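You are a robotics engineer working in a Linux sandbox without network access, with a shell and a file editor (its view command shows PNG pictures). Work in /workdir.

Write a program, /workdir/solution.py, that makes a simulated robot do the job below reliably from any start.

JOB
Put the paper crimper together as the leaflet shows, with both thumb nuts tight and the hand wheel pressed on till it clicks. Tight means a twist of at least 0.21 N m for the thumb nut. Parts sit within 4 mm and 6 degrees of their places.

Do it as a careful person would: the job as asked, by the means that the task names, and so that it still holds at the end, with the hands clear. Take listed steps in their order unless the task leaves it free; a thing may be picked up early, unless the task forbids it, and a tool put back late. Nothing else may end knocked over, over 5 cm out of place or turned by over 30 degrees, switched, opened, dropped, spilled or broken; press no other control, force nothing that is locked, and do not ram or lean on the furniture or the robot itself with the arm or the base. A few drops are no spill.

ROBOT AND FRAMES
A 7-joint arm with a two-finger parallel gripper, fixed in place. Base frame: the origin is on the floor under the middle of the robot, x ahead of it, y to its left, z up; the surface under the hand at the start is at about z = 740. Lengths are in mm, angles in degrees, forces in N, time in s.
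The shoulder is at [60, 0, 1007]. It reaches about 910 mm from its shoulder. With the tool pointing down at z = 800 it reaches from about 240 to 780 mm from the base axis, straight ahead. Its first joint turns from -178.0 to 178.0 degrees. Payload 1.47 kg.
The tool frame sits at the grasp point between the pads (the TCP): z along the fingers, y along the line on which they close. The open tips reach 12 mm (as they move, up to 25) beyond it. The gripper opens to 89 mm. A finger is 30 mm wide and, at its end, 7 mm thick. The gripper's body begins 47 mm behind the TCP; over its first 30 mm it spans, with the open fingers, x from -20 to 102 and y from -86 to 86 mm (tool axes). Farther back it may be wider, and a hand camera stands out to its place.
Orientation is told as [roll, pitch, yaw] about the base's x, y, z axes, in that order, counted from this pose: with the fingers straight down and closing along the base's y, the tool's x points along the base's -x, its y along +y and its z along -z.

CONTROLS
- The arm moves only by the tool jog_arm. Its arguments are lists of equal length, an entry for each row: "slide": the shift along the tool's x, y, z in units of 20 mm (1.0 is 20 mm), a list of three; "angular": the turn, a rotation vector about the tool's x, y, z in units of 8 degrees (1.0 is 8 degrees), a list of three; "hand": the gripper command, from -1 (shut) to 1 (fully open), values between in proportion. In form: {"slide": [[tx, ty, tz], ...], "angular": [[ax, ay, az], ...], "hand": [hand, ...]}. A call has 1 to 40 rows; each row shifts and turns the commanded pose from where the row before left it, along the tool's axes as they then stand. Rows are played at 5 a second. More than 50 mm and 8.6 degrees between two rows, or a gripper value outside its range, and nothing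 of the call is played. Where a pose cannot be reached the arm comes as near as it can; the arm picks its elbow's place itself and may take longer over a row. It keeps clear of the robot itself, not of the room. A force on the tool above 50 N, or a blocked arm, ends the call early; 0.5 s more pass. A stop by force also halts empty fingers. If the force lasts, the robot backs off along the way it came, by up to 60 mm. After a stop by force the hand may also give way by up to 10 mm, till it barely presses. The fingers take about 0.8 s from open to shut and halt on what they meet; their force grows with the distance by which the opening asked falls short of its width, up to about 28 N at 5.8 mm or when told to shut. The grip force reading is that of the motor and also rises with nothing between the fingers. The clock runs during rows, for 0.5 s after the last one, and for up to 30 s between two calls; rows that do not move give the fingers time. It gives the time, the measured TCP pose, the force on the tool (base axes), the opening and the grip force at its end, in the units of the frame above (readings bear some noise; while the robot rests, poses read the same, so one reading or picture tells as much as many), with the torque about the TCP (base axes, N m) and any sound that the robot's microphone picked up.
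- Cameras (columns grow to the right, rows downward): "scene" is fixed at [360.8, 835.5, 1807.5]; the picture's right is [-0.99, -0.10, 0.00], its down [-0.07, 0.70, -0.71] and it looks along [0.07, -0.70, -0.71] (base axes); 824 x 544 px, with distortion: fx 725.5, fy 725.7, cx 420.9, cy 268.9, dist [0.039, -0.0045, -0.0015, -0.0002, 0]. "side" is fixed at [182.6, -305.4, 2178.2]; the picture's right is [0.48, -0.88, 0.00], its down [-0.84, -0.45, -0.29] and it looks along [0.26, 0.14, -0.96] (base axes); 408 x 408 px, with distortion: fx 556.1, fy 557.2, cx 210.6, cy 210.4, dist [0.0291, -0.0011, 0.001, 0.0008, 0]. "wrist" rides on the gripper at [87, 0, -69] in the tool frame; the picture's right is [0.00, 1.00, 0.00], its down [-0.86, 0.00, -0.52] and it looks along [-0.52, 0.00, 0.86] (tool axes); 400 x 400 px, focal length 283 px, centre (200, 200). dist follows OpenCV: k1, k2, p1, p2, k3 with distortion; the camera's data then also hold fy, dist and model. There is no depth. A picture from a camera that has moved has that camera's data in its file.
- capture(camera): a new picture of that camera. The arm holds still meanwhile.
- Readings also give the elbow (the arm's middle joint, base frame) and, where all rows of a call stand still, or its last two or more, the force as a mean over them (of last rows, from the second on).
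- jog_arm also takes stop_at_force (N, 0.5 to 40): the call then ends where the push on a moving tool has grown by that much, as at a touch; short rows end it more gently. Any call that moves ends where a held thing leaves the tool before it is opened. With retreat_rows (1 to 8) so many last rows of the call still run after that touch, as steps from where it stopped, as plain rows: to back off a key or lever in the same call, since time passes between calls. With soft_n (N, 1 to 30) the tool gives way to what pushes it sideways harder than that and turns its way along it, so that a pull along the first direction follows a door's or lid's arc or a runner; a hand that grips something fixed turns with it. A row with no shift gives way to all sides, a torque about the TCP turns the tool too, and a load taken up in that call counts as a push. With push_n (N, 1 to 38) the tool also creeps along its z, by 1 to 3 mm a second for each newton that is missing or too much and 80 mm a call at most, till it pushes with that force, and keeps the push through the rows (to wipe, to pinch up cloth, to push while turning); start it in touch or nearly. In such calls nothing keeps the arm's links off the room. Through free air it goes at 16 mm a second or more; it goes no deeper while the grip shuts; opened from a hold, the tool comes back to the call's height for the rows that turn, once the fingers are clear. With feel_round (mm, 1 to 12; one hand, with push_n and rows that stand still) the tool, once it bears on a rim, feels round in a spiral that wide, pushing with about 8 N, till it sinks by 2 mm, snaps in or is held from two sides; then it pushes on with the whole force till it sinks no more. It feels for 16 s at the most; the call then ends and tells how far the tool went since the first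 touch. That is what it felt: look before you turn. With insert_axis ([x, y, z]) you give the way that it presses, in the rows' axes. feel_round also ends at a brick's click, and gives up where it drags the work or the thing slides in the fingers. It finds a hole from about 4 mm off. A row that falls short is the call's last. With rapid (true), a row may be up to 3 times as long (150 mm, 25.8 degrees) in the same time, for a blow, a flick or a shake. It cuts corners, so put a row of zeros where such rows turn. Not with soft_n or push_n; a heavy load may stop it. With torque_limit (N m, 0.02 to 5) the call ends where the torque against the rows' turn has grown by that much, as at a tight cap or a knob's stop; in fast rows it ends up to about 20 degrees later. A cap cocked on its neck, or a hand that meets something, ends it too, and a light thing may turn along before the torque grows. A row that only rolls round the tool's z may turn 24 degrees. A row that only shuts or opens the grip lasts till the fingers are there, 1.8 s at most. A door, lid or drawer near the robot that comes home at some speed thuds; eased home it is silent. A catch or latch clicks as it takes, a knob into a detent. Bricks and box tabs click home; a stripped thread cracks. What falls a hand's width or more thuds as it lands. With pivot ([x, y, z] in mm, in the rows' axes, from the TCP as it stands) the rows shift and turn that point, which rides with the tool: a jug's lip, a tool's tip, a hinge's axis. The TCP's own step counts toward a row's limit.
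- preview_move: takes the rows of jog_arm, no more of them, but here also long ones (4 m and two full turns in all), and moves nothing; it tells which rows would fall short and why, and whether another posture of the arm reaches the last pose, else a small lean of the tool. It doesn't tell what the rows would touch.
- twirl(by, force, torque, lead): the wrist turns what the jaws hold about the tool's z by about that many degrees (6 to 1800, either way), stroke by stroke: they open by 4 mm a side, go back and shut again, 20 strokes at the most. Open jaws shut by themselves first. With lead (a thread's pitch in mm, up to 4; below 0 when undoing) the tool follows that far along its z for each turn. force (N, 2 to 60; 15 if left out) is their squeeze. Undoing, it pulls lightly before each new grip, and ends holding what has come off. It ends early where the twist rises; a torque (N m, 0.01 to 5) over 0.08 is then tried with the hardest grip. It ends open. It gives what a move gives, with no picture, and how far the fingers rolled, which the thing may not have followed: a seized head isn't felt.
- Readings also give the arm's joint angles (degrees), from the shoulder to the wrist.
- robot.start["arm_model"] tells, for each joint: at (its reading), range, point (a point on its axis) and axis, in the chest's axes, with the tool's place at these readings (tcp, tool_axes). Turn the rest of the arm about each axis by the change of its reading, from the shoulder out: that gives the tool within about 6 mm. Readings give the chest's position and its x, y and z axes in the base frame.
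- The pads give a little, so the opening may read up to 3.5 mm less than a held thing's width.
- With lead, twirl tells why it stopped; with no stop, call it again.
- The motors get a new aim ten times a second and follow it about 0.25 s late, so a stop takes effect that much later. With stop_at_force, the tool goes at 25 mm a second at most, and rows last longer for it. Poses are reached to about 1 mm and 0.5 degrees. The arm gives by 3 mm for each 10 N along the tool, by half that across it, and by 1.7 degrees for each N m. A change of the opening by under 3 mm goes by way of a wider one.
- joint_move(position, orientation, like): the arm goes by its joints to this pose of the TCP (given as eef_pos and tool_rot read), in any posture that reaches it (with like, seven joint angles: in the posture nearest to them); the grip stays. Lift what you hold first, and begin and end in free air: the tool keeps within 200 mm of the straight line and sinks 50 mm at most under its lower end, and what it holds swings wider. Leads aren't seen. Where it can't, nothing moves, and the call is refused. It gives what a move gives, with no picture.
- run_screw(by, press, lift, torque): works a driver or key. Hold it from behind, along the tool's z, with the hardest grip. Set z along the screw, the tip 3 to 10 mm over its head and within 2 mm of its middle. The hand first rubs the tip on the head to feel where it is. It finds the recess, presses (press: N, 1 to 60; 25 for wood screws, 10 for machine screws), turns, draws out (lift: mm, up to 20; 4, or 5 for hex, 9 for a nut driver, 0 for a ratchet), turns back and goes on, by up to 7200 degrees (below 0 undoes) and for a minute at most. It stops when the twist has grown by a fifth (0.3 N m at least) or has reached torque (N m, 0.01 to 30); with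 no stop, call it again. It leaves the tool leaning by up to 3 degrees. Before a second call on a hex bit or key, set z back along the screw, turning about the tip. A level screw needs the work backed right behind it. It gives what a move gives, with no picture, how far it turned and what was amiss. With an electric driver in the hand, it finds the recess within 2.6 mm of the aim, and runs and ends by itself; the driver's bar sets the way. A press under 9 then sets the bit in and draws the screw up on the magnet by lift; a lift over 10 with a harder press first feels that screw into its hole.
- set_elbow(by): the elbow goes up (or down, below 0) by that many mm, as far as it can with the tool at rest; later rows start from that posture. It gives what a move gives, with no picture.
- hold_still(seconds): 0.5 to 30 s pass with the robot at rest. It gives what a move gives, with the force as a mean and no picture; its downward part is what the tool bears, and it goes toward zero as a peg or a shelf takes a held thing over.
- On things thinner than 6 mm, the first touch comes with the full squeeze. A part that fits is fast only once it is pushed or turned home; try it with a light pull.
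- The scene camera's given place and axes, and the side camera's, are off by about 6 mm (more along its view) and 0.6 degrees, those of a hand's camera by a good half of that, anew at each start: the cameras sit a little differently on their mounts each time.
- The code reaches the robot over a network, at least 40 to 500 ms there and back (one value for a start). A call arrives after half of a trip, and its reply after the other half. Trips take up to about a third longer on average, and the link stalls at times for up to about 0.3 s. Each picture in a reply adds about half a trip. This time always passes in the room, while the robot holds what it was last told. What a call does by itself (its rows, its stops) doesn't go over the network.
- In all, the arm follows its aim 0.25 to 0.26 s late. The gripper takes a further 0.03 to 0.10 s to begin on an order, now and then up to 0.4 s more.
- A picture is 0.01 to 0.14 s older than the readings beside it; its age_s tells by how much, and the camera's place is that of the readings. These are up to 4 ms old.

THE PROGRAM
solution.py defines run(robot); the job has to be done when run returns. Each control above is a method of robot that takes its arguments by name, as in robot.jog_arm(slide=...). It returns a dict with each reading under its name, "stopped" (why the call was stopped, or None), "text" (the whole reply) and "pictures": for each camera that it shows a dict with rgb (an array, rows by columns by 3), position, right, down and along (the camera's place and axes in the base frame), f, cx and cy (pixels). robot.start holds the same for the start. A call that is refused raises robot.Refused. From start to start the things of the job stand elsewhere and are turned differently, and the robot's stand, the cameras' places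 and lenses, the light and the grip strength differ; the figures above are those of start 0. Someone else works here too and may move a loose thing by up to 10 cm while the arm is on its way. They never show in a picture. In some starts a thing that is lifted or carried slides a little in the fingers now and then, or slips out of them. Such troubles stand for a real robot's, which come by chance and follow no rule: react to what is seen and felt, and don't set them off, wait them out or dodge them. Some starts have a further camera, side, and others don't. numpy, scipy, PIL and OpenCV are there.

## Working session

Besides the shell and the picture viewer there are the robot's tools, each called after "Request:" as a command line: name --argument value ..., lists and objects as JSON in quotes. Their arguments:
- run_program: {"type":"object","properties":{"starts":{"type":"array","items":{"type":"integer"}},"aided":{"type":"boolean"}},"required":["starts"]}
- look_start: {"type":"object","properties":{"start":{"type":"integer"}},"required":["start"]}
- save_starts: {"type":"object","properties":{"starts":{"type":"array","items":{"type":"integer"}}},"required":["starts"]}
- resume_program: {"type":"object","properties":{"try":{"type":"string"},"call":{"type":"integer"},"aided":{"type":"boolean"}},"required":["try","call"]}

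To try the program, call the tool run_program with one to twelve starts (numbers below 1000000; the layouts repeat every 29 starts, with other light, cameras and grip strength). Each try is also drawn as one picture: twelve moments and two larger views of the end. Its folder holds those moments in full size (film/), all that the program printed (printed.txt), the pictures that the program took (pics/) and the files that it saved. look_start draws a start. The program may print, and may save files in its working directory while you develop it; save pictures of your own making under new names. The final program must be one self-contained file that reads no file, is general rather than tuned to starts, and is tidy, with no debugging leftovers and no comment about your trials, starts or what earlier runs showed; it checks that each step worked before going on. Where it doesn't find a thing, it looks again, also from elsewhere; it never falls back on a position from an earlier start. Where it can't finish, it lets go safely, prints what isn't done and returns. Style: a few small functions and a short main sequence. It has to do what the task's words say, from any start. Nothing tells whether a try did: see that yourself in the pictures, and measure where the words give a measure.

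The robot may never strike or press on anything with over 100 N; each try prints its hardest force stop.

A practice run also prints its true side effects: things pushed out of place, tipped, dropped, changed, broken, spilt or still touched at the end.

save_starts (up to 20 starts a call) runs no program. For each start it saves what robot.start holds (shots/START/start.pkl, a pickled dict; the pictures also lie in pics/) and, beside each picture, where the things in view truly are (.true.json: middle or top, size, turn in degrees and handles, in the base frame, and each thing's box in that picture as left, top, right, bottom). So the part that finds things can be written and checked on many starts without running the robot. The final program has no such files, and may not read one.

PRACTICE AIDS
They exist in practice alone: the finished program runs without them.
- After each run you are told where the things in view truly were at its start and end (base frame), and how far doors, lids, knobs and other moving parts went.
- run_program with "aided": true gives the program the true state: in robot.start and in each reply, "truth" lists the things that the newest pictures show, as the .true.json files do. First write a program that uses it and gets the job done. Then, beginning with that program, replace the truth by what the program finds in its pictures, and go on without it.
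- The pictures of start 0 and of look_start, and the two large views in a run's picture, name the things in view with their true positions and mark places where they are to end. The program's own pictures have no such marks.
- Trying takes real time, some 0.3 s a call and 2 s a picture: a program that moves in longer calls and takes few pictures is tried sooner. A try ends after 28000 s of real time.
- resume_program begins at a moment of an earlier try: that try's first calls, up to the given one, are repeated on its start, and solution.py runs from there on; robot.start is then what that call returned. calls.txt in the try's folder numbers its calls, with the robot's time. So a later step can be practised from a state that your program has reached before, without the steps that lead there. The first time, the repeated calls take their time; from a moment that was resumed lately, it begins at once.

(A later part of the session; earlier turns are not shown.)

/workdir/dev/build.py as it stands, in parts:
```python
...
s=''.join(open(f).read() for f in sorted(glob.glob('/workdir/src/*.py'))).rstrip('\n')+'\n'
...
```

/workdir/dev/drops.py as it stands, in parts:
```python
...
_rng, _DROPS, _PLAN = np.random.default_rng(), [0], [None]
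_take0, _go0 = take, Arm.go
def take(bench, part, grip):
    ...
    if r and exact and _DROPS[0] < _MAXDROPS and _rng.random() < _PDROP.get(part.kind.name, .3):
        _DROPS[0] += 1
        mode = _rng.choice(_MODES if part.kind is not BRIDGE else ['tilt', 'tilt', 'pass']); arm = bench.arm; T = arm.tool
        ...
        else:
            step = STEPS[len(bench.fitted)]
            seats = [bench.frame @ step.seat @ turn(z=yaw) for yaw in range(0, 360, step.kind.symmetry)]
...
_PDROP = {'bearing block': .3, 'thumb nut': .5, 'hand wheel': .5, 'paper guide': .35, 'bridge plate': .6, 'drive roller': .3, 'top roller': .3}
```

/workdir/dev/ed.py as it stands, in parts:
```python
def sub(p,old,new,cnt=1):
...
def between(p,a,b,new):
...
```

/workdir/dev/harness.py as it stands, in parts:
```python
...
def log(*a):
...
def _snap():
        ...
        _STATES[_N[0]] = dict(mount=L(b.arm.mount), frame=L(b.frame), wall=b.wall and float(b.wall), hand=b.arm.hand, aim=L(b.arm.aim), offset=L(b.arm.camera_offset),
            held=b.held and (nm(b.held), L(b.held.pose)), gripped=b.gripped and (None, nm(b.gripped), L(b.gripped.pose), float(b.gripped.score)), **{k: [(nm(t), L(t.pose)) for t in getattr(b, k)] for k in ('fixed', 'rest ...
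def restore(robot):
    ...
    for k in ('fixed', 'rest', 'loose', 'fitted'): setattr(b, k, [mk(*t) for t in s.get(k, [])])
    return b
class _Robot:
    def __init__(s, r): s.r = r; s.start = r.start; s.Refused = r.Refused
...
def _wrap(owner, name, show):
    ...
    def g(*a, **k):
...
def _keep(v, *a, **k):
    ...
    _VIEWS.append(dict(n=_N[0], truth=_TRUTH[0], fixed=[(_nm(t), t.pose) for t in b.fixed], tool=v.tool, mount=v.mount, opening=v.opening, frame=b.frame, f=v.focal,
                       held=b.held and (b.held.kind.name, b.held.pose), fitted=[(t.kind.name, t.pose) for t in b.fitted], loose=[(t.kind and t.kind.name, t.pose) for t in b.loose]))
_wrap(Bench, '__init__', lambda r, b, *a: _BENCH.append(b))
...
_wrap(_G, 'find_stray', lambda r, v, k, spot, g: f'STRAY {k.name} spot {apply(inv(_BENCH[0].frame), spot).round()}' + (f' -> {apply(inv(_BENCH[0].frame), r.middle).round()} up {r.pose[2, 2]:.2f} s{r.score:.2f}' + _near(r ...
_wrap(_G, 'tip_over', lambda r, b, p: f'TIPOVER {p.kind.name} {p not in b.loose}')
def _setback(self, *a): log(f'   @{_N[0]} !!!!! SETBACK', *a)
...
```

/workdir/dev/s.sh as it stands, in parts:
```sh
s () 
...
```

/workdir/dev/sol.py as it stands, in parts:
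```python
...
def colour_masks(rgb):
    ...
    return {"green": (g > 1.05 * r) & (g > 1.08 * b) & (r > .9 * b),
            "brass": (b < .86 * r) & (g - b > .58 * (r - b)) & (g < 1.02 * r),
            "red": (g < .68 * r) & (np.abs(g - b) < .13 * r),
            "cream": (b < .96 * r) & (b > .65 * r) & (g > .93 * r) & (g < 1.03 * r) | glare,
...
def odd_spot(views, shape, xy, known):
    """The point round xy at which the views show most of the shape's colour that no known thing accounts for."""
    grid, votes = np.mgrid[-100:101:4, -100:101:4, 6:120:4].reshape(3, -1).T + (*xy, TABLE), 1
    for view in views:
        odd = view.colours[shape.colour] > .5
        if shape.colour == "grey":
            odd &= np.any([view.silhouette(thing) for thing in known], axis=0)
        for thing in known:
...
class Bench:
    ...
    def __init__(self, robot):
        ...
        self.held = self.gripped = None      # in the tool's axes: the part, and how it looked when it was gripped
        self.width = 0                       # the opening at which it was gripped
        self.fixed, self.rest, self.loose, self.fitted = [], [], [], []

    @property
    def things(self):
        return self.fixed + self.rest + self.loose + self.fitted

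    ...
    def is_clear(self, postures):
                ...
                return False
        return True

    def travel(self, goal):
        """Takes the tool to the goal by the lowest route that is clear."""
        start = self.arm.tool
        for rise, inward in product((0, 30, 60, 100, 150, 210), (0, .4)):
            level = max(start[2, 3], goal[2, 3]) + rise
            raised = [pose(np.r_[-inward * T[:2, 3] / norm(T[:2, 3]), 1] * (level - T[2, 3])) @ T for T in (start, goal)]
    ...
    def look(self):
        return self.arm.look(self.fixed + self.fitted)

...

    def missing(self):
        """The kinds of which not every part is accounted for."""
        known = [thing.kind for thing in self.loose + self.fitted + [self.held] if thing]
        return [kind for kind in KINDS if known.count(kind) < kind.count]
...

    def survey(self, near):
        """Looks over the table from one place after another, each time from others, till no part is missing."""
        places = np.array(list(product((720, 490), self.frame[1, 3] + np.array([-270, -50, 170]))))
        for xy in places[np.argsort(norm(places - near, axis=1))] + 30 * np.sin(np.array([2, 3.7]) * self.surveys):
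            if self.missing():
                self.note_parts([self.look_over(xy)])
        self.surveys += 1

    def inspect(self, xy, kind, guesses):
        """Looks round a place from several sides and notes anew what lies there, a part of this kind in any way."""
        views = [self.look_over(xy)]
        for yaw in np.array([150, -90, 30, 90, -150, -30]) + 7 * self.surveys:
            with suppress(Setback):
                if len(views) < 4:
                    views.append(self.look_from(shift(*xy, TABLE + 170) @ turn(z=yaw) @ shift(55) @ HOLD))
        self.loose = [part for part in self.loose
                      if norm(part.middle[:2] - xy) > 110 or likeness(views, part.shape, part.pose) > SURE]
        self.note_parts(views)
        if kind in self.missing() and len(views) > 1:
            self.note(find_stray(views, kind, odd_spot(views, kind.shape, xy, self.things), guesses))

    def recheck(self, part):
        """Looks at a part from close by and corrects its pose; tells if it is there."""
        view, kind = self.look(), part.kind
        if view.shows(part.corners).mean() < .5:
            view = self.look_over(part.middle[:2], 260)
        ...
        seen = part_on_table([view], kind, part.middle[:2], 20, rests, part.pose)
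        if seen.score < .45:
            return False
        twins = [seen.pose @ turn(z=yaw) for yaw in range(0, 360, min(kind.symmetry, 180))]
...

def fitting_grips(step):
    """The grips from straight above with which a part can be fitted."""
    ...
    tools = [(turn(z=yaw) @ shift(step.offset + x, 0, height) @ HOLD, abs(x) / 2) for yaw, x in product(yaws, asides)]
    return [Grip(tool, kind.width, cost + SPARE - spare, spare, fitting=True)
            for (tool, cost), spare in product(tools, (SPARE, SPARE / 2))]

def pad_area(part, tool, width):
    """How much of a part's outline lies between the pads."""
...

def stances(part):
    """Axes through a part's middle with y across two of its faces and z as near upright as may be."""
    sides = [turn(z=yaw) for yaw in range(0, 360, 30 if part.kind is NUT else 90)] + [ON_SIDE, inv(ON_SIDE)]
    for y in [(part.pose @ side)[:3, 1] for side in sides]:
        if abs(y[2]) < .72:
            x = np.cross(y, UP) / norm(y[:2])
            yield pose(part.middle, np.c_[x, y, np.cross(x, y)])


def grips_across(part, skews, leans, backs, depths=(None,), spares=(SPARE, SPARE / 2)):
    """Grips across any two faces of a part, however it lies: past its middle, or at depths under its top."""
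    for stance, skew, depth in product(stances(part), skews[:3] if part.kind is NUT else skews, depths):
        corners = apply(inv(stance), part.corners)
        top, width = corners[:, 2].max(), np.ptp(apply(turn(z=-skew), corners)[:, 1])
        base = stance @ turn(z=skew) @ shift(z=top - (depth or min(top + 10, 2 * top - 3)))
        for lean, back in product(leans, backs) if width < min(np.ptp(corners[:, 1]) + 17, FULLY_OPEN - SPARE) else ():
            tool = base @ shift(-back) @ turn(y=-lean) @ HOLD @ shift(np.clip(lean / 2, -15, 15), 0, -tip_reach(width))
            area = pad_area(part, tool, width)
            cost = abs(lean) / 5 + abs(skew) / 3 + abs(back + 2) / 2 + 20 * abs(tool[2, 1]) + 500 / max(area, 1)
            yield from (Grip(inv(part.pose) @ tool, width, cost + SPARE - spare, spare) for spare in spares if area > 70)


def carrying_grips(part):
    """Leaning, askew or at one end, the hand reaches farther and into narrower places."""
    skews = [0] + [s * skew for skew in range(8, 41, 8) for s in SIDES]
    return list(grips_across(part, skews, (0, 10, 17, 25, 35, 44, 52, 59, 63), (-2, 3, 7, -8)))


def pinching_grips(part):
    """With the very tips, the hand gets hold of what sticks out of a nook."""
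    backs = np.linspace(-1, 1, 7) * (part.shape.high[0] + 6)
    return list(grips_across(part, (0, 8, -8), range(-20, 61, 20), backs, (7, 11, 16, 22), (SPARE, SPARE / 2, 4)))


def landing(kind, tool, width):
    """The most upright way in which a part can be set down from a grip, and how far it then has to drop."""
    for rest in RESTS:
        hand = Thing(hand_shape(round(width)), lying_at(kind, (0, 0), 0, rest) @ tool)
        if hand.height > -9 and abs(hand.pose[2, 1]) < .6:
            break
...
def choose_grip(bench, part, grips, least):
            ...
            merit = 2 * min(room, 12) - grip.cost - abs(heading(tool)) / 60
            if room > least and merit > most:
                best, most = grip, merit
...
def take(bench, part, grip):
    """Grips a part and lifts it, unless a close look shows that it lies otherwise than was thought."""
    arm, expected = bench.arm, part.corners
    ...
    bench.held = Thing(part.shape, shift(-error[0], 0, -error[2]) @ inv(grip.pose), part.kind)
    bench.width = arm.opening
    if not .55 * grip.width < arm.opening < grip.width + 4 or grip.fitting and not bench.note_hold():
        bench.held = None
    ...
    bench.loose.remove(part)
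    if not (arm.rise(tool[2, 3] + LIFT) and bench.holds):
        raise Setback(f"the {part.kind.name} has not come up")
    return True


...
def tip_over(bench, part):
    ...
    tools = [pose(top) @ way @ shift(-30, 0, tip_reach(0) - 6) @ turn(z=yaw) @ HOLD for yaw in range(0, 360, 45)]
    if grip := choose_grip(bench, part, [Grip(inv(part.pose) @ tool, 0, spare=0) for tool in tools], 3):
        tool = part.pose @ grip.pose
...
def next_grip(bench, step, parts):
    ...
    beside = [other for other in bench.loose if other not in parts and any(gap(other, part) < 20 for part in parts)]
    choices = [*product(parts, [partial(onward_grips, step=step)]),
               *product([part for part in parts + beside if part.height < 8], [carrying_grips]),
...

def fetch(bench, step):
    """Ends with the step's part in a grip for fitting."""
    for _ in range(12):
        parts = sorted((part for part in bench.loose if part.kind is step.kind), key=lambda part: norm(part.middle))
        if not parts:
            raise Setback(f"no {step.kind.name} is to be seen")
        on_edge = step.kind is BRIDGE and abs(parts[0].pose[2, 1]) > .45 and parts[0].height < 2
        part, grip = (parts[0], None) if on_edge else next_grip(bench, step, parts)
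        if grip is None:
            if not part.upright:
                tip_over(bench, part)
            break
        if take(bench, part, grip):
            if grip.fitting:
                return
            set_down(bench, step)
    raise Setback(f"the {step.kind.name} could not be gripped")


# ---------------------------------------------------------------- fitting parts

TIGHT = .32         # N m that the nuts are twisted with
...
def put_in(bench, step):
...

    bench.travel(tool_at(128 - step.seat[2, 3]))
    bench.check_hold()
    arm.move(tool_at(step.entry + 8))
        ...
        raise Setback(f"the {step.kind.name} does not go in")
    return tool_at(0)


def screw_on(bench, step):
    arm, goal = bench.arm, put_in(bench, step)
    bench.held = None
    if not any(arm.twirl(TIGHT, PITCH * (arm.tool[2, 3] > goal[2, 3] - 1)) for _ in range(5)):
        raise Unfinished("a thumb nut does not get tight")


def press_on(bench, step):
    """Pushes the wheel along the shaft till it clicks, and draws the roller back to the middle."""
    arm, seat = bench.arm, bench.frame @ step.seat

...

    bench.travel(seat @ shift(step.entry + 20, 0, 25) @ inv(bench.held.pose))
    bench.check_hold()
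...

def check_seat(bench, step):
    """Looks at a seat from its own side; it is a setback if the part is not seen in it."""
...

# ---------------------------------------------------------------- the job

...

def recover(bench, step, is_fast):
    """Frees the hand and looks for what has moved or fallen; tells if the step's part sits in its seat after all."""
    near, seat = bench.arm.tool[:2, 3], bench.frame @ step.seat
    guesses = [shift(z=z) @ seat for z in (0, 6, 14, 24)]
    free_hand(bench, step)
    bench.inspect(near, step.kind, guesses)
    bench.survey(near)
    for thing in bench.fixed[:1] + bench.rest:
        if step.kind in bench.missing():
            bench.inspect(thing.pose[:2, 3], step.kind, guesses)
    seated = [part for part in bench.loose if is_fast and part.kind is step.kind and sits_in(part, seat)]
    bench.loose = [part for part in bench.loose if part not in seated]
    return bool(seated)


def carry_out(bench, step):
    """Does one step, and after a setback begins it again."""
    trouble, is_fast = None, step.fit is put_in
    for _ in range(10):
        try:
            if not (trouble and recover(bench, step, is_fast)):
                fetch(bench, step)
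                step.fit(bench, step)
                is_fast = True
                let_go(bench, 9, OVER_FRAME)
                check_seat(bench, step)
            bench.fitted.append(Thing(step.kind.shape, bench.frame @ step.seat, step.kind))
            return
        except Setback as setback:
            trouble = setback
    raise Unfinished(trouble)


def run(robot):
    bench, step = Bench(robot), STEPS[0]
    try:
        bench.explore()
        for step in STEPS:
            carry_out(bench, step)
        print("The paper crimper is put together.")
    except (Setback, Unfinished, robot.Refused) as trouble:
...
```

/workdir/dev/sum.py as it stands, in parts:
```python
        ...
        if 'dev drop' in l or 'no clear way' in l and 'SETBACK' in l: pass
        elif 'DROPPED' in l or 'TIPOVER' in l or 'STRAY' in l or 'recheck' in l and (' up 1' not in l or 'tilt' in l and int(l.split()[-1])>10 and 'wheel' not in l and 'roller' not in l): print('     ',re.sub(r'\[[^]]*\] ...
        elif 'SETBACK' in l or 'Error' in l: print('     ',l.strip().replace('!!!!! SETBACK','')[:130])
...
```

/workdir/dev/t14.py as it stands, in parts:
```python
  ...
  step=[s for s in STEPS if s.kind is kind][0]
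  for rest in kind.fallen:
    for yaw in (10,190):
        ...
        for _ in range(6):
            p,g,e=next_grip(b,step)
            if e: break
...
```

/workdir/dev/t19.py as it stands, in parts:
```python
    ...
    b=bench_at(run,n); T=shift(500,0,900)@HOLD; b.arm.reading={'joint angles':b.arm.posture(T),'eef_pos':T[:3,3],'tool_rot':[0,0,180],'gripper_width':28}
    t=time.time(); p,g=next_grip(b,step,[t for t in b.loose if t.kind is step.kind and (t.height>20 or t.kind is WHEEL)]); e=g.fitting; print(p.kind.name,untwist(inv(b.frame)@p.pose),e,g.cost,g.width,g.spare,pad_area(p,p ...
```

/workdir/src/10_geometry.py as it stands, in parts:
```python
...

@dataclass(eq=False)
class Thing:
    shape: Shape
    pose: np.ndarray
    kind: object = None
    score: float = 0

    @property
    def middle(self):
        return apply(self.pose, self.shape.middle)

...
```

View /workdir/v/a.png

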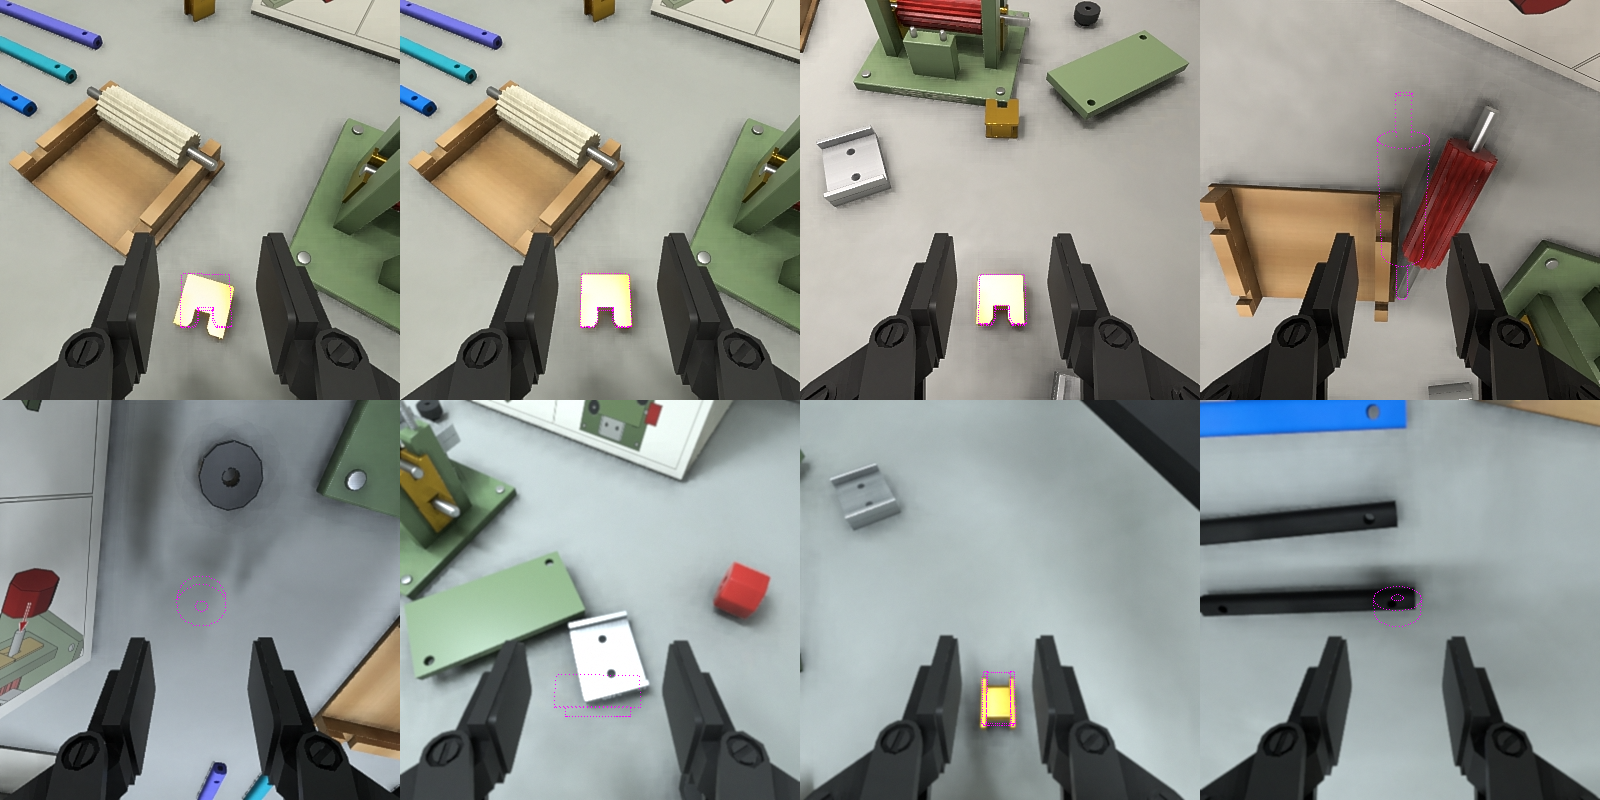

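```bash
cd /workdir && . dev/s.sh; s 018_start200 326 372 215 | grep -v "joint err" | cut -c1-200; echo; s 018_start203 643 685 | grep -v "joint err" | cut -c1-180 | tail -n +5 | head -24
```

```text
 @326 note_parts nut[ 866 -224]0.93 wheel[ 617 -252]0.71 MISSING ['thumb nut']
 @326 find_stray STRAY thumb nut spot [-21. 46. 106.] -> [-22. 47. 111.] up 0.87 s0.77 TRUE err [-0.1 -0.4 -0.5] tilt 29
 @326 choose_grip thumb nut [597. 91.1 843.9 15.5 25.8 -72.1] of 0 -> None
 @326 choose_grip thumb nut [ 866. -223.8 740. 0. 0. 26.6] of 24 -> None
 @326 choose_grip thumb nut [ 866. -223.8 740. 0. 0. 26.6] of 2592 -> (array([ 855.6, -229. , 768.6, -0. , 59. , -153.4]), 27, 8.1)
#327 t662 jog_a 1x[0. 0. 0.] w41 -> [631.0, 133.2, 910.1] [0.2, 0.2, -129.1] F[-0.5, 0.0, -0.5] w40.6 
 @330 recheck True thumb nut [ 865.2 -224.1 740. -0. 0. 29.6] up 1 TRUE err [ 0.8 0.1 -0.6] tilt 0
 @330 choose_grip thumb nut [597. 91.1 843.9 15.5 25.8 -72.1] of 0 -> None
 @330 choose_grip thumb nut [ 865.2 -224.1 740. -0. 0. 29.6] of 24 -> None
 @330 choose_grip thumb nut [ 865.2 -224.1 740. -0. 0. 29.6] of 2592 -> (array([ 852.8, -229. , 767.6, 0. , 63. , -158.4]), 27, 8.7)
#331 t676 jog_a 1x[0. 0. 0.] w41 -> [856.0, -228.8, 823.9] [-0.3, 58.8, -153.5] F[0.0, -0.3, 0.1] w40.6 
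 @333 recheck True thumb nut [ 865.1 -223.9 740. 0. 0. 28.8] up 1 TRUE err [ 0.9 -0.1 -0.6] tilt 0
#335 t682 jog_a 10x[-34.3 0. 17.5] w41 {'stop_at_force': 5} -> [852.4, -229.0, 770.0] [0.0, 63.0, -159.1] F[0.5, 0.9, -0.8] w40.6 
#337 t684 jog_a 1x[0. 0. 0.] w0 -> [852.5, -229.1, 767.6] [0.0, 63.0, -159.0] F[0.1, 1.3, 0.6] w27.7 
#338 t687 jog_a 6x[ 48.9 0.4 -25.2] w0 {'stop_at_force': 15} -> [852.4, -228.8, 821.8] [0.0, 62.9, -159.1] F[-0.2, 0.0, 0.2] w27.7 
#344 t702 jog_a 11x[-35.6 0. 18.2] w0 {'stop_at_force': 4} -> [683.6, -193.9, 783.1] [0.2, 63.0, 72.2] F[-1.0, -0.2, -0.1] w27.7 
#345 t705 jog_a 8x[-13.8 0. 7. ] w0 {'stop_at_force': 3} -> [683.9, -193.6, 767.7] [0.1, 63.0, 72.1] F[-0.8, 0.2, 0.6] w27.7 
#346 t706 jog_a 1x[0. 0. 0.] w42 -> [683.8, -193.6, 767.7] [0.2, 63.0, 72.2] F[0.0, -1.1, 0.5] w41.6 
#347 t709 jog_a 6x[ 49.8 0.2 -24.4] w42 {'stop_at_force': 15} -> [683.9, -194.8, 823.1] [0.2, 63.0, 72.2] F[-0.6, 0.8, -0.5] w41.6 
 @347 set_down ----- SETDOWN thumb nut [ 680. -205.8 740. 0. 0. -100. ]
 @347 choose_grip thumb nut [ 680. -205.8 740. 0. 0. -100. ] of 24 -> (array([ 680. , -205.8, 767.3, 0. , -0. , 170. ]), 27, 14)
#348 t710 jog_a 1x[0. 0. 0.] w41 -> [683.9, -194.8, 823.0] [0.1, 63.0, 72.2] F[0.1, 0.4, -0.4] w41.6 
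 @353 recheck True thumb nut [ 679. -206.6 740. 0. 0. -99.5] up 1 TRUE err [ 0. -0.4 -0.6] tilt 0
#355 t724 jog_a 10x[-0. 0. 38.5] w41 {'stop_at_force': 5} -> [679.1, -206.1, 768.8] [0.0, -0.1, 170.4] F[0.0, -1.1, 0.3] w41.6 
#357 t726 jog_a 1x[0. 0. 0.] w0 -> [679.1, -206.2, 767.6] [0.0, -0.1, 170.4] F[0.1, -0.4, 0.0] w26.6 
 @358 note_hold True thumb nut [ 0.27 -0.1 20. ] s0.91 TRUE [ 1.2 -0.4 19.9] tilt 0
#359 t730 jog_a 6x[ 0.1 -0.4 -55. ] w0 {'stop_at_force': 15} -> [678.7, -205.6, 821.8] [0.0, -0.1, 170.4] F[-0.5, 0.3, -0.7] w26.6 
 @359 fetch ----- holds thumb nut
 @362 check_hold [ 0.27 -0.1 20. ] TRUE [ 0.6 0.3 20.6] tilt 0
 @365 check_hold [ 0.27 -0.1 20. ] TRUE [-0.1 0.3 19.7] tilt 0
#367 t738 jog_a 2x[ 1. -0.2 -14.3] w0 {'stop_at_force': 15} -> [597.6, 90.4, 885.9] [-0.1, 0.1, -179.9] F[-0.2, -0.2, -0.5] w25.3 
#368 t756 jog_a 3x[0. 0. 0.] w0 {'push_n': 8, 'feel_round': 4} -> [598.6, 91.6, 882.7] [0.0, 0.3, -179.9] F[1.4, 1.9, 6.2] w25.3 the tool went since the first touch: [0.3, 0.7, -0.1] 
 @368 !!!!! SETBACK the thumb nut does not go in
#369 t757 jog_a 2x[ 0.1 0. -12.3] w0 {'stop_at_force': 15} -> [596.4, 88.7, 890.2] [0.0, 0.3, -179.9] F[0.2, -0.3, 1.0] w25.3 
#372 t765 jog_a 11x[ 0. -0. 40.] w0 {'stop_at_force': 4} -> [630.0, 169.1, 783.1] [0.0, 0.0, 130.2] F[0.2, 0.6, 0.5] w25.3 

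 @647 recheck True thumb nut [597.1 -9.4 841. 0.1 -0.2 10.8] up 1 TRUE err [-0. -0.5 -0.6] tilt 0
#649 t1400 jog_a 10x[-0.2 0.1 38.5] w41 {'stop_at_force': 5} -> [597.2, -9.2, 869.4] [-0.2, 0.1, -169.4] F[0.5, -0.4, -0.4] w40.7 
#651 t1402 jog_a 1x[0. 0. 0.] w0 -> [597.1, -9.9, 868.5] [-0.2, 0.1, -169.4] F[0.7, -1.9, -0.3] w27.2 
 @652 note_hold True thumb nut [-0.06 0.05 19.94] s0.77 TRUE [-0. 0.1 20.1] tilt 0
#653 t1404 jog_a 6x[ 0.3 0.3 -55. ] w0 {'stop_at_force': 15} -> [597.0, -10.3, 867.0] [-0.3, -0.1, -169.4] F[2.5, -1.5, -4.4] w25.9 stopped in row 2: the force on the tool changed 
 @653 !!!!! SETBACK the thumb nut has not come up
#654 t1406 jog_a 3x[ -0. -0.1 -28. ] w0 {'stop_at_force': 15} -> [597.0, -9.5, 896.7] [-0.2, 0.1, -169.4] F[0.3, -0.1, -0.4] w25.9 
#657 t1412 jog_a 11x[-0. -0. 40.] w0 {'stop_at_force': 4} -> [680.0, 67.8, 782.3] [0.0, 0.1, -140.1] F[0.0, -0.3, 0.2] w25.9 
#658 t1414 jog_a 8x[-0. -0. 15.5] w0 {'stop_at_force': 3} -> [680.1, 67.6, 766.7] [0.0, 0.1, -140.1] F[0.3, 0.0, -0.3] w25.9 
#659 t1416 jog_a 1x[0. 0. 0.] w40 -> [680.3, 67.6, 767.0] [0.0, 0.1, -140.2] F[-0.1, -0.6, 0.2] w40.1 
#660 t1418 jog_a 6x[ 0.4 0. -55.5] w40 {'stop_at_force': 15} -> [679.7, 67.6, 822.0] [0.0, 0.1, -140.1] F[-0.1, -1.1, -0.3] w40.1 
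 @660 set_down ----- SETDOWN thumb nut [680. 67.3 740. 0. 0. 40. ]
#661 t1420 jog_a 1x[0. 0. 0.] w89 -> [679.8, 67.6, 822.2] [0.0, 0.1, -140.1] F[0.0, 0.4, 0.3] w88.7 
 @672 note_parts nut[ 730 -190]0.93 wheel[ 700 -356]0.81 nut[680 67]0.00 MISSING []
 @672 choose_grip thumb nut [680. 67.3 740. 0. 0. 40. ] of 24 -> (array([680. , 67.3, 767.3, 0. , 0. , 100. ]), 27, 14.0)
#673 t1437 jog_a 1x[0. 0. 0.] w41 -> [568.4, 36.6, 909.5] [0.1, 0.0, -59.1] F[-1.5, -0.4, -1.2] w41.1 
 @677 recheck True thumb nut [680.5 68.1 740. -0. 0. 48.3] up 1 TRUE err [-0.5 -1.1 -0.6] tilt 0
#679 t1449 jog_a 10x[-0. 0. 38.5] w41 {'stop_at_force': 5} -> [680.8, 67.9, 768.2] [0.2, 0.0, 108.3] F[0.1, 0.8, 0.6] w41.1 
#681 t1451 jog_a 1x[0. 0. 0.] w0 -> [680.8, 67.9, 767.3] [0.2, 0.0, 108.3] F[-0.2, -0.9, 0.2] w28.2 
 @682 note_hold True thumb nut [-0.3 -0.07 19.7 ] s0.84 TRUE [ 0.2 -0.3 19.3] tilt 1
#683 t1455 jog_a 6x[ 0.3 -0.2 -55. ] w0 {'stop_at_force': 15} -> [680.1, 67.6, 822.3] [0.2, 0.0, 108.3] F[0.1, -0.3, -1.4] w28.2 
```

```bash
cd /workdir && . dev/s.sh; s 018_start204 223 300 260 | grep -v "joint err\|note_parts\|-> None\|1x\[0. 0. 0.\] w89\|no clear" | cut -c1-190 | head -50; cd dev; python rv.py 018_start204 228,236,241,259,264,300 1
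```

```text
#223 t533 jog_a 6x[ 27.9 -20.8 -0.1] w37 -> [580.5, -9.7, 899.7] [-0.1, -0.1, 90.0] F[-0.5, -0.5, 0.5] w36.8 
 @223 DROPPED pass drive roller at [-37. 50. 160.]
 @223 !!!!! SETBACK dev drop
#224 t535 jog_a 1x[0. 0. 0.] w46 -> [580.4, -9.7, 899.7] [-0.1, -0.1, 90.0] F[-0.6, -0.2, 0.1] w46.2 
 @236 find_stray STRAY drive roller spot [-45. 106. 14.] -> [-56. 103. 14.] up 0.88 s0.81 TRUE err [ 0.3 -1.1 0.2] tilt 90
 @259 find_stray STRAY drive roller spot [-48. 100. 18.] -> [-56. 103. 14.] up 0.99 s0.79 TRUE err [ 0.3 -1. -0.5] tilt 90
 @269 sits_in False drive roller [102.53 45.39 -26.82 -0. -0. -88.18] s0.77
 @269 choose_grip top roller [552.6 119.6 746.8 -0. -0. 91.8] of 432 -> (array([552.7, 117.6, 775.6, -0. , 0. , 91.8]), 28, 7.1)
#270 t695 jog_a 1x[0. 0. 0.] w42 -> [479.8, 147.6, 910.2] [0.2, -0.2, -40.9] F[-0.1, 0.4, 0.3] w41.2 
 @274 recheck True top roller [552.4 119.3 746.8 -0. -0. 91.8] up 1 TRUE err [ 0.6 -0.3 0.2] tilt 90
#276 t709 jog_a 10x[ 0. 0. 38.5] w42 {'stop_at_force': 5} -> [551.8, 116.7, 776.2] [0.3, 0.0, 91.8] F[0.2, -0.2, 0.4] w41.2 
#278 t712 jog_a 1x[0. 0. 0.] w0 -> [552.3, 117.6, 775.5] [0.3, 0.0, 91.8] F[-0.3, 0.3, 0.3] w26.7 
#279 t715 jog_a 6x[ -0.3 0.2 -55. ] w0 {'stop_at_force': 15} -> [552.8, 117.5, 830.6] [0.2, 0.0, 91.8] F[-0.5, 0.6, -1.2] w26.7 
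#281 t720 jog_a 10x[-0. 0. 40.] w0 {'stop_at_force': 4} -> [382.1, 115.9, 784.1] [0.0, -0.1, 120.0] F[0.0, -0.6, -1.4] w26.7 
#282 t723 jog_a 8x[-0. 0. 15.5] w0 {'stop_at_force': 3} -> [380.8, 115.4, 769.3] [0.0, -0.1, 120.0] F[0.2, 0.7, -1.1] w26.7 
#283 t724 jog_a 1x[0. 0. 0.] w41 -> [380.9, 115.4, 769.5] [0.0, -0.1, 120.0] F[-0.4, -0.2, 0.0] w41.0 
#284 t727 jog_a 6x[ 0.6 0.3 -55.5] w41 {'stop_at_force': 15} -> [381.1, 115.5, 824.8] [-0.1, -0.1, 120.0] F[-0.3, 0.1, -0.5] w41.0 
 @284 set_down ----- SETDOWN top roller [380. 117.5 739.8 0. 0. 120. ]
 @284 choose_grip drive roller [572.1 43. 739.8 -0. -0. 1.9] of 1908 -> (array([494.7, 49.9, 775.6, 0. , 0. , 173.9]), 38, 4.6)
#285 t738 jog_a 1x[0. 0. 0.] w52 -> [380.8, 115.3, 823.5] [0.0, -0.1, 120.0] F[0.3, -0.5, 1.2] w51.7 
 @287 recheck True drive roller [572.4 42.7 739.8 -0. -0. 1.9] up 1 TRUE err [-0.1 -0.3 0.2] tilt 90
#289 t746 jog_a 10x[-0. -0. 38.5] w52 {'stop_at_force': 5} -> [495.6, 49.5, 776.1] [0.0, -0.1, 174.1] F[0.0, 0.6, -0.1] w51.7 
#291 t753 jog_a 1x[0. 0. 0.] w0 -> [494.8, 49.7, 776.1] [0.0, -0.1, 174.2] F[0.1, 1.2, 0.7] w21.3 
#292 t756 jog_a 6x[ -0.2 -0.2 -55. ] w0 {'stop_at_force': 15} -> [495.1, 49.8, 829.4] [0.0, -0.2, 173.9] F[-1.0, -0.8, -1.3] w21.3 
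#294 t761 jog_a 10x[ 0. -0. 40.] w0 {'stop_at_force': 4} -> [613.1, 103.6, 789.7] [0.0, 0.1, -168.0] F[0.7, 0.1, -0.5] w21.0 
#295 t764 jog_a 8x[ 0. -0. 15.5] w0 {'stop_at_force': 3} -> [613.5, 103.7, 775.8] [-0.1, 0.0, -167.9] F[-0.4, 0.8, 0.6] w21.0 stopped in row 8: the force on the tool changed by as much as wa
#296 t766 jog_a 1x[0. 0. 0.] w35 -> [613.6, 103.7, 775.8] [-0.1, 0.0, -167.9] F[0.0, -0.8, 1.1] w34.8 
#297 t769 jog_a 6x[ 0.1 -0.1 -55.3] w35 {'stop_at_force': 15} -> [613.4, 105.4, 832.3] [-0.1, 0.0, -167.9] F[0.5, 0.9, -0.4] w34.8 
 @297 set_down ----- SETDOWN drive roller [689.6 121. 739.8 0. 0. 20. ]
 @297 choose_grip drive roller [689.6 121. 739.8 0. 0. 20. ] of 12 -> (array([ 689.6, 121. , 770.6, 0. , 0. , -160. ]), 27, 14)
#298 t770 jog_a 1x[0. 0. 0.] w41 -> [613.4, 105.4, 832.4] [-0.1, 0.0, -167.9] F[0.0, -0.3, 1.0] w41.0 
 @300 recheck False drive roller [689.6 121. 739.8 0. 0. 20. ] up 1 TRUE err [ 5. -22.5 -0.8] tilt 90
 @300 !!!!! SETBACK the drive roller is no longer there
```

```bash
cd /workdir/dev && python - <<'E'
from ed import *
# ---- vision
sub(V,'''(g < 1.02 * r),
''','''(g < 1.02 * r) | glare,
''')
sub(V,'''.T + (*xy, TABLE), 1
    for view in views:
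''','''.T + (*xy, TABLE), 1
    for thing in known:
        grid = grid[thing.distance(grid) > 4]
    for view in views:
''')
# ---- bench
between(B,'    def survey(','    def recheck(','''    def survey(self, near):
        """Looks over the table from one place after another, each time from others, till no part is missing."""
        places = np.array(list(product((720, 490), self.frame[1, 3] + np.array([-270, -50, 170]))))
        for xy in places[np.argsort(norm(places - near, axis=1))] + 30 * np.sin(np.array([2, 3.7]) * self.surveys):
            if self.missing():
                known = list(self.loose)
                self.note_parts([self.look_over(xy)])
                for part in [part for part in self.loose if part not in known and not part.upright]:
                    self.inspect(part.middle[:2])
        self.surveys += 1

    def inspect(self, xy, kind=None, guesses=()):
        """Looks round a place from several sides and notes anew what lies there, a part of this kind in any way."""
        views = [self.look_over(xy)]
        for yaw in np.array([150, -90, 30, 90, -150, -30]) + 7 * self.surveys:
            with suppress(Setback):
                if len(views) < 4:
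                    views.append(self.look_from(shift(*xy, TABLE + 170) @ turn(z=yaw) @ shift(55) @ HOLD))
        self.loose = [part for part in self.loose
                      if norm(part.middle[:2] - xy) > 110 or likeness(views, part.shape, part.pose) > SURE]
        self.note_parts(views)
        if kind in self.missing() and len(views) > 1:
            self.note(find_stray(views, kind, odd_spot(views, kind.shape, xy, self.things), guesses))

''')
sub(B,'''        if seen.score < .45:
''','''        if seen.score < (.45 if norm(seen.middle - part.middle) < 3 else SURE - .1 * bool(kind.raised)):
''')
sub(B,'''        self.width = 0                       # the opening at which it was gripped
''','''        self.width = self.origin = None      # the opening at which it was gripped, and where
''')
sub(B,'''    def missing(self):''','''    def on_frame(self, part):
        return np.abs(apply(inv(self.frame), part.middle)[:2]).max() < 72

    def missing(self):''')
# ---- work
between(W,'@dataclass\nclass Grip','def fitting_grips','''@dataclass
class Grip:
    pose: np.ndarray    # of the tool, in the part's axes
    width: float        # of the part between the pads
    opening: float      # with which the fingers come
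    cost: float = 0
    fitting: bool = False


''')
sub(W,"Grip(tool, kind.width, cost + SPARE - spare, spare, fitting=True)","Grip(tool, kind.width, kind.width + spare, cost + SPARE - spare, fitting=True)")
between(W,'def pad_area','def carrying_grips','''def stances(part):
    """Axes through a part's middle with y across two of its faces and z as near upright as may be."""
    sides = [turn(z=yaw) for yaw in range(0, 360, 30 if part.kind is NUT else 90)] + [ON_SIDE, inv(ON_SIDE)]
    for y in [(part.pose @ side)[:3, 1] for side in sides]:
        if abs(y[2]) < .72:
            x = np.cross(y, UP) / norm(y[:2])
            yield pose(part.middle, np.c_[x, y, np.cross(x, y)])


def outer_faces(part, stance):
    """Points, one to 4 square mm, on the two faces of a part that are outermost along a stance's y."""
    corners = apply(inv(stance), part.corners)
    low, high = corners.min(0) + 1, corners.max(0) - 1
    grid = np.mgrid[low[0]:high[0]:2, low[2]:high[2]:2].reshape(2, -1).T
    faces = [apply(stance, np.insert(grid, 1, y, axis=1)) for y in (low[1], high[1])]
    return [face[part.distance(face) < 0] for face in faces]


def pad_area(face, tool, width):
    x, _, z = apply(inv(tool), face).T
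    return 4 * np.sum((np.abs(x) < 15) & (z < tip_reach(width)))


def grips_across(part, skews, leans, backs, depths=(None,), spares=(SPARE, SPARE / 2)):
    """Grips across any two faces of a part, however it lies: past its middle, or at depths under its top."""
    for stance in stances(part):
        corners, faces = apply(inv(stance), part.corners), outer_faces(part, stance)
        top, width = corners[:, 2].max(), np.ptp(corners[:, 1])
        for skew, depth, lean, back in product(skews[:3] if part.kind is NUT else skews, depths, leans, backs):
            span = np.ptp(apply(turn(z=-skew), corners)[:, 1])
            if span < min(width + 17, FULLY_OPEN - SPARE):
                tool = (stance @ turn(z=skew) @ shift(-back, 0, top - (depth or min(top + 10, 2 * top - 3)))
                        @ turn(y=-lean) @ HOLD @ shift(np.clip(lean / 2, -15, 15), 0, -tip_reach(width)))
                if (area := min(pad_area(face, tool, width) for face in faces)) > 50:
                    cost = abs(lean) / 5 + abs(skew) / 3 + abs(back + 2) / 2 + 20 * abs(tool[2, 1]) + 500 / area
                    yield from (Grip(inv(part.pose) @ tool, width, span + spare, cost + SPARE - spare) for spare in spares)


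''')
sub(W,"(part.shape.high[0] + 6)","min(part.shape.high[0] + 6, 27)")
sub(W,"            if room > least and merit > most:","            if room > least and merit > most and bench.clearance(tool, grip.width, part, laden=False) > 0:")
sub(W,"Grip(inv(part.pose) @ tool, 0, spare=0)","Grip(inv(part.pose) @ tool, 0, 0)")
sub(W,'"""Grips a part and lifts it, unless','"""Grips a part, unless')
sub(W,"    bench.width = arm.opening\n    if not .55 * grip.width < arm.opening < grip.width + 4 or","    bench.width, bench.origin = arm.opening, tool[:2, 3]\n    if not grip.width - 4.5 < arm.opening < grip.opening - 1 or")
sub(W,'''    if not (arm.rise(tool[2, 3] + LIFT) and bench.holds):
        raise Setback(f"the {part.kind.name} has not come up")
    return True
''','''    return True


def lift(bench):
    if not (bench.arm.rise(bench.arm.tool[2, 3] + LIFT) and bench.holds):
        raise Setback(f"the {bench.held.kind.name} has not come up")
''')
sub(W,'''*product(parts, [partial(onward_grips, step=step)]),''','''*product([part for part in parts if part.kind is step.kind], [partial(onward_grips, step=step)]),''')
between(W,'def fetch(','# ---------------------------------------------------------------- fitting parts','''def fetch(bench, step):
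    """Clears the frame of what has fallen on it, and ends with the step's part in a grip for fitting."""
    for _ in range(12):
        parts = sorted((part for part in bench.loose if part.kind is step.kind), key=lambda part: norm(part.middle))
        if not (parts := list(filter(bench.on_frame, bench.loose)) or parts):
            raise Setback(f"no {step.kind.name} is to be seen")
        on_edge = parts[0].kind is BRIDGE and abs(parts[0].pose[2, 1]) > .45 and parts[0].height < 2
        part, grip = (parts[0], None) if on_edge else next_grip(bench, step, parts)
        if grip is None:
            if not part.upright:
                tip_over(bench, part)
            break
        if take(bench, part, grip):
            if grip.fitting:
                return
            lift(bench)
            set_down(bench, step)
    raise Setback(f"the {step.kind.name} could not be gripped")


''')
sub(W,'''    bench.travel(tool_at(128 - step.seat[2, 3]))
''','''    lift(bench)
    bench.travel(tool_at(128 - step.seat[2, 3]))
''')
sub(W,'''    return tool_at(0)
''','')
between(W,'def screw_on','def press_on','''def screw_on(bench, step):
    arm, seat = bench.arm, bench.frame @ step.seat
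    if not sits_in(bench.in_hand(arm.tool)[0], shift(z=5) @ seat):
        put_in(bench, step)
    home, bench.held = seat @ inv(bench.held.pose), None
    if not any(arm.twirl(TIGHT, PITCH * (arm.tool[2, 3] > home[2, 3] - 1)) for _ in range(5)):
        raise Unfinished("a thumb nut does not get tight")


''')
sub(W,'''    bench.travel(seat @ shift(step.entry + 20''','''    lift(bench)
    bench.travel(seat @ shift(step.entry + 20''')
between(W,'def check_seat','# ---------------------------------------------------------------- the job','''def is_seated(bench, step):
    """Looks at a seat from its own side of the frame, and tells if the part is in it."""
    kind, seat = step.kind, bench.frame @ step.seat
    y = round(apply(step.seat, kind.shape.middle)[1])
    view = bench.look_from(bench.frame @ turn(z=np.copysign(90, y)) @ shift(abs(y) + 20, 0, 150) @ HOLD)
    yaws = (0, 10, 20) if kind is NUT else (0,)
    part = best_part([view], kind, [fit([view], kind.shape, seat @ turn(z=yaw), IN_SEAT) for yaw in yaws])
    return part.score > .45 and sits_in(part, seat)


''')
sub(W,'@dataclass\nclass Step','@dataclass(eq=False)\nclass Step')
between(W,'def recover','','''def recover(bench, step, is_fast):
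    """Frees the hand and looks for what has moved or fallen; tells if the step's part sits in its seat after all."""
    near, seat = bench.arm.tool[:2, 3], bench.frame @ step.seat
    guesses = [shift(z=z) @ seat for z in (0, 6, 14, 24)]
    way = [] if bench.origin is None else np.linspace(bench.origin, near, 2, endpoint=False)
    free_hand(bench, step)
    bench.inspect(near, step.kind, guesses)
    bench.survey(near)
    for xy in (bench.frame[:2, 3], *way, *(rest.middle[:2] for rest in bench.rest)):
        if step.kind in bench.missing():
            bench.inspect(xy, step.kind, guesses)
    seated = [part for part in bench.loose if is_fast and part.kind is step.kind and sits_in(part, seat)]
    bench.loose = [part for part in bench.loose if part not in seated]
    return bool(seated)


def carry_out(bench, step):
    """Does one step, and after a setback begins it again."""
    trouble, is_fast = None, step.fit is put_in
    for _ in range(14):
        try:
            if not (trouble and recover(bench, step, is_fast)):
                fetch(bench, step)
                step.fit(bench, step)
                is_fast = True
                let_go(bench, 9, OVER_FRAME)
                if not is_seated(bench, step):
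                    raise Setback(f"the {step.kind.name} is not in its place")
            bench.fitted[step] = Thing(step.kind.shape, bench.frame @ step.seat, step.kind)
            return
        except Setback as setback:
            trouble = setback
    raise Unfinished(trouble)


def review(bench, bridge):
    """A last look at the paper guides, which come off easily; to put one back, the bridge plate has to go."""
    for step in [step for step in bench.fitted if step.kind is GUIDE]:
        guide = bench.fitted.pop(step)
        if is_seated(bench, step):
            bench.fitted[step] = guide
    if GUIDE in bench.missing():
        bench.loose.append(bench.fitted.pop(bridge))


def steps_left(bench):
    return [step for step in STEPS if step not in bench.fitted]


def run(robot):
    bench, step = Bench(robot), STEPS[0]
    try:
        bench.explore()
        for _ in range(len(STEPS) + 6):
            for step in steps_left(bench)[:1]:
                carry_out(bench, step)
                if step.kind is BRIDGE:
                    review(bench, step)
    except (Setback, Unfinished, robot.Refused) as trouble:
        print(f"Stopped: {trouble}.")
    with suppress(Setback, Unfinished, robot.Refused):
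        free_hand(bench, step)
        bench.travel(looking_down(500, 0))
    left = ", ".join(step.kind.name for step in steps_left(bench))
    print(f"Not fitted: {left}." if left else "The paper crimper is put together.")
''')
sub(B,'''        self.fixed, self.rest, self.loose, self.fitted = [], [], [], []
''','''        self.fixed, self.rest, self.loose = [], [], []
        self.fitted = {}                     # the parts in their seats, by step
''')
sub(B,"return self.fixed + self.rest + self.loose + self.fitted","return [*self.fixed, *self.rest, *self.loose, *self.fitted.values()]")
sub(B,"self.arm.look(self.fixed + self.fitted)","self.arm.look([*self.fixed, *self.fitted.values()])")
sub(B,"for thing in self.loose + self.fitted + [self.held] if thing]","for thing in (*self.things, self.held) if thing]")
# ---- dev
H='harness.py'
sub(H,"**{k: [(nm(t), L(t.pose)) for t in getattr(b, k)] for k in ('fixed', 'rest', 'loose', 'fitted')})","fitted=[(nm(t), L(t.pose)) for t in b.fitted.values()], width=b.width, **{k: [(nm(t), L(t.pose)) for t in getattr(b, k)] for k in ('fixed', 'rest', 'loose')})")
sub(H,"    return b\nclass _Robot","    b.fitted = dict(zip(STEPS, b.fitted)); b.width = s.get('width')\n    return b\nclass _Robot")
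sub(H,"for t in b.fitted], loose","for t in b.fitted.values()], loose")
sub(H,"_wrap(_G, 'tip_over'","_wrap(_G, 'review', lambda r, b, s: f'REVIEW {len(b.fitted)}')\n_wrap(_G, 'tip_over'")
sub('st.py',"    return b\n","    b.fitted=dict(zip(STEPS,b.fitted))\n    return b\n")
between('drops.py','_take0, _go0','        _DROPS[0] += 1','''_lift0, _take0 = lift, take
def take(bench, part, grip):
    _PLAN[0] = grip.fitting; return _take0(bench, part, grip)
def lift(bench):
    r = _lift0(bench); part = bench.held
    if _PLAN[0] and _DROPS[0] < _MAXDROPS and _rng.random() < _PDROP.get(part.kind.name, .3):
''')
sub('drops.py',"STEPS[len(bench.fitted)]","steps_left(bench)[0]")
sub('sum.py',"'TIPOVER' in l or","'TIPOVER' in l or 'REVIEW' in l and 'REVIEW 9' not in l or")
E
python build.py harness drops; sed -i 's/g.spare,pad_area(p,p.pose@g.pose,g.width),/g.opening,/' t19.py; sed -i 's/p,g,e=next_grip(b,step)/p,g=next_grip(b,step,b.loose); e=g.fitting/; s/for rest in kind.fallen:/for rest in kind.fallen[2*(kind is BRIDGE):]:/' t14.py
cat > t23.py <<'E'
from st import *
import time
# strays again, and guides seen from the side with the bridge on
def views(run,a,z):
    V=load(run); vs=[V[n] for n in V if a<=n<=z]
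    for v in vs:
        if len(v.screens)==1: v.screens+=v.fixed
    return vs
b=bench_at('018_start199',566); vs=views('018_start199',556,567); t=time.time()
spot=odd_spot(vs,NUT.shape,vs[0].camera[:2,3],b.things); p=find_stray(vs,NUT,spot,[]); print(len(vs),spot,p.middle,p.score,p.pose[2,2],time.time()-t)
for run in ('017_start171','017_start172','017_start192','018_start205','018_start207'):
    V=load(run); L=open(f'../runs/{run}/log.txt').read(); b=bench_at(run,20)
    for n,v in V.items():
        if f'@{n} sits_in True thumb' in L and len(v.o['fitted'])>=9:
            out=[]
            for step in STEPS[6:8]:
                seat=b.frame@step.seat; v.screens=v.screens[:1]+[t for t in v.fixed if not np.allclose(t.pose,seat)]
                p=best_part([v],GUIDE,[fit([v],GUIDE.shape,seat,IN_SEAT)]); out.append((round(p.score,2),bool(sits_in(p,seat))))
            print(run,n,out)
E
(python t23.py > ../v/o0.txt 2>&1 & (python t19.py; timeout 300 python t14.py) > ../v/o1.txt 2>&1; wait); cat ../v/o0.txt; cat ../v/o1.txt
```

```text
4 [608.07 117.17 842.  ] [606.84 117.42 848.13] 0.6191971234334552 -0.0019098946425406855 20.662792921066284
017_start171 253 [(0.85, True), (0.8, True)]
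017_start171 302 [(0.7, True), (0.84, True)]
017_start172 284 [(0.89, True), (0.73, True)]
017_start172 321 [(0.75, True), (0.88, True)]
017_start192 256 [(0.69, True), (0.88, True)]
017_start192 294 [(0.74, True), (0.91, True)]
018_start205 586 [(0.78, True), (0.19, True)]
018_start205 610 [(0.76, True), (0.21, True)]
018_start207 405 [(0.92, True), (0.25, True)]
018_start207 446 [(0.72, True), (0.21, True)]
bearing block [-27.42 -26.44  49.25 -80.    34.02  32.07] False 34.51756841112073 28.000000000000057 35.00000000000006 [-47.35 -13.4   75.82   2.47 -60.08  -5.19] 3.999022593210288 9.868393182754517
hand wheel [ 217.13 -182.08   -0.35    0.      0.    129.43] False 27.203448357708304 24.800000000000068 53.73360852663523 [ 198.91 -184.46   32.31    4.09  -62.91    6.67] 5.378349279278526 19.735986948013306
bearing block 0 0 10 [(1, 7.4)] True 0.2
bearing block 0 0 190 [(1, 7.4)] True 0.1
bearing block 0 -1 10 [(0, 0.0), (1, 7.4)] True 1.1
bearing block 0 -1 190 [(1, 7.4)] True 0.1
bearing block -1 0 10 [(0, 7.4), (1, 7.4)] True 0.2
bearing block -1 0 190 [(0, 7.4), (1, 7.4)] True 0.2
thumb nut 0 0 10 [(1, 10.8)] True 0.1
thumb nut 0 0 190 [(1, 10.8)] True 0.2
Traceback (most recent call last):
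  File "/workdir/dev/t14.py", line 14, in <module>
    q,tool=find_place(b,step); out.append((round(q.pose[2,2]),round((tool@b.held.pose-q.pose)[2,3],1))); b.loose=[q]; b.held=None
           ~~~~~~~~~~^^^^^^^^
  File "/workdir/dev/sol.py", line 1162, in find_place
    raise Unfinished(f"there is no room to set the {held.kind.name} down")
sol.Unfinished: there is no room to set the thumb nut down
```

```bash
cd /workdir/dev && cat > t24.py <<'E'
from st import *
step=STEPS[9]
for rest in RESTS[1:]:
    p=Thing(NUT.shape,lying_at(NUT,np.array([480,-300]),10,rest),NUT)
    print(rest[2,:3].round(),[[len(f) for f in outer_faces(p,s)] for s in stances(p)])
    print('   ',[(round(g.cost),round(g.width),round(abs((p.pose@g.pose)[2,1]),1),landing(NUT,g.pose,g.width)[0][2,:3].round().astype(int).tolist(),round(landing(NUT,g.pose,g.width)[1])) for g in onward_grips(p,step)[::2]][:9])
E
python t24.py
```

```text
[0. 1. 0.] [[25, 25], [25, 25], [25, 25], [24, 25], [20, 20], [20, 20], [41, 142], [142, 41]]
    [(28, 27, 0.5, [0, 0, 1], 11), (29, 27, 0.5, [0, 0, 1], 8), (18, 27, 0.0, [0, 0, 1], 11), (19, 27, 0.0, [0, 0, 1], 8), (28, 27, 0.5, [0, 0, 1], 11), (29, 27, 0.5, [0, 0, 1], 8)]
[-0. -1.  0.] [[20, 20], [20, 20], [20, 20], [25, 25], [25, 25], [25, 25], [41, 142], [142, 41]]
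    [(28, 27, 0.5, [0, 0, 1], 11), (29, 27, 0.5, [0, 0, 1], 8), (18, 27, 0.0, [0, 0, 1], 11), (19, 27, 0.0, [0, 0, 1], 8), (28, 27, 0.5, [0, 0, 1], 11), (29, 27, 0.5, [0, 0, 1], 8)]
[-1.  0.  0.] [[20, 20], [20, 20], [25, 25], [25, 25], [25, 25], [20, 20], [41, 142], [142, 41]]
    [(28, 27, 0.5, [0, 0, 1], 11), (29, 27, 0.5, [0, 0, 1], 8), (18, 27, 0.0, [0, 0, 1], 11), (19, 27, 0.0, [0, 0, 1], 8), (28, 27, 0.5, [0, 0, 1], 11), (29, 27, 0.5, [0, 0, 1], 8)]
[1. 0. 0.] [[25, 25], [25, 25], [20, 20], [20, 20], [25, 22], [25, 25], [41, 142], [142, 41]]
    [(18, 27, 0.0, [0, 0, 1], 11), (19, 27, 0.0, [0, 0, 1], 8), (28, 27, 0.5, [0, 0, 1], 11), (29, 27, 0.5, [0, 0, 1], 8), (28, 27, 0.5, [0, 0, 1], 11), (29, 27, 0.5, [0, 0, 1], 8)]
[ 0.  0. -1.] [[25, 25], [25, 25], [25, 25], [25, 25], [25, 25], [25, 25], [25, 25], [25, 25], [25, 25], [25, 25], [25, 25], [25, 25]]
    []
```

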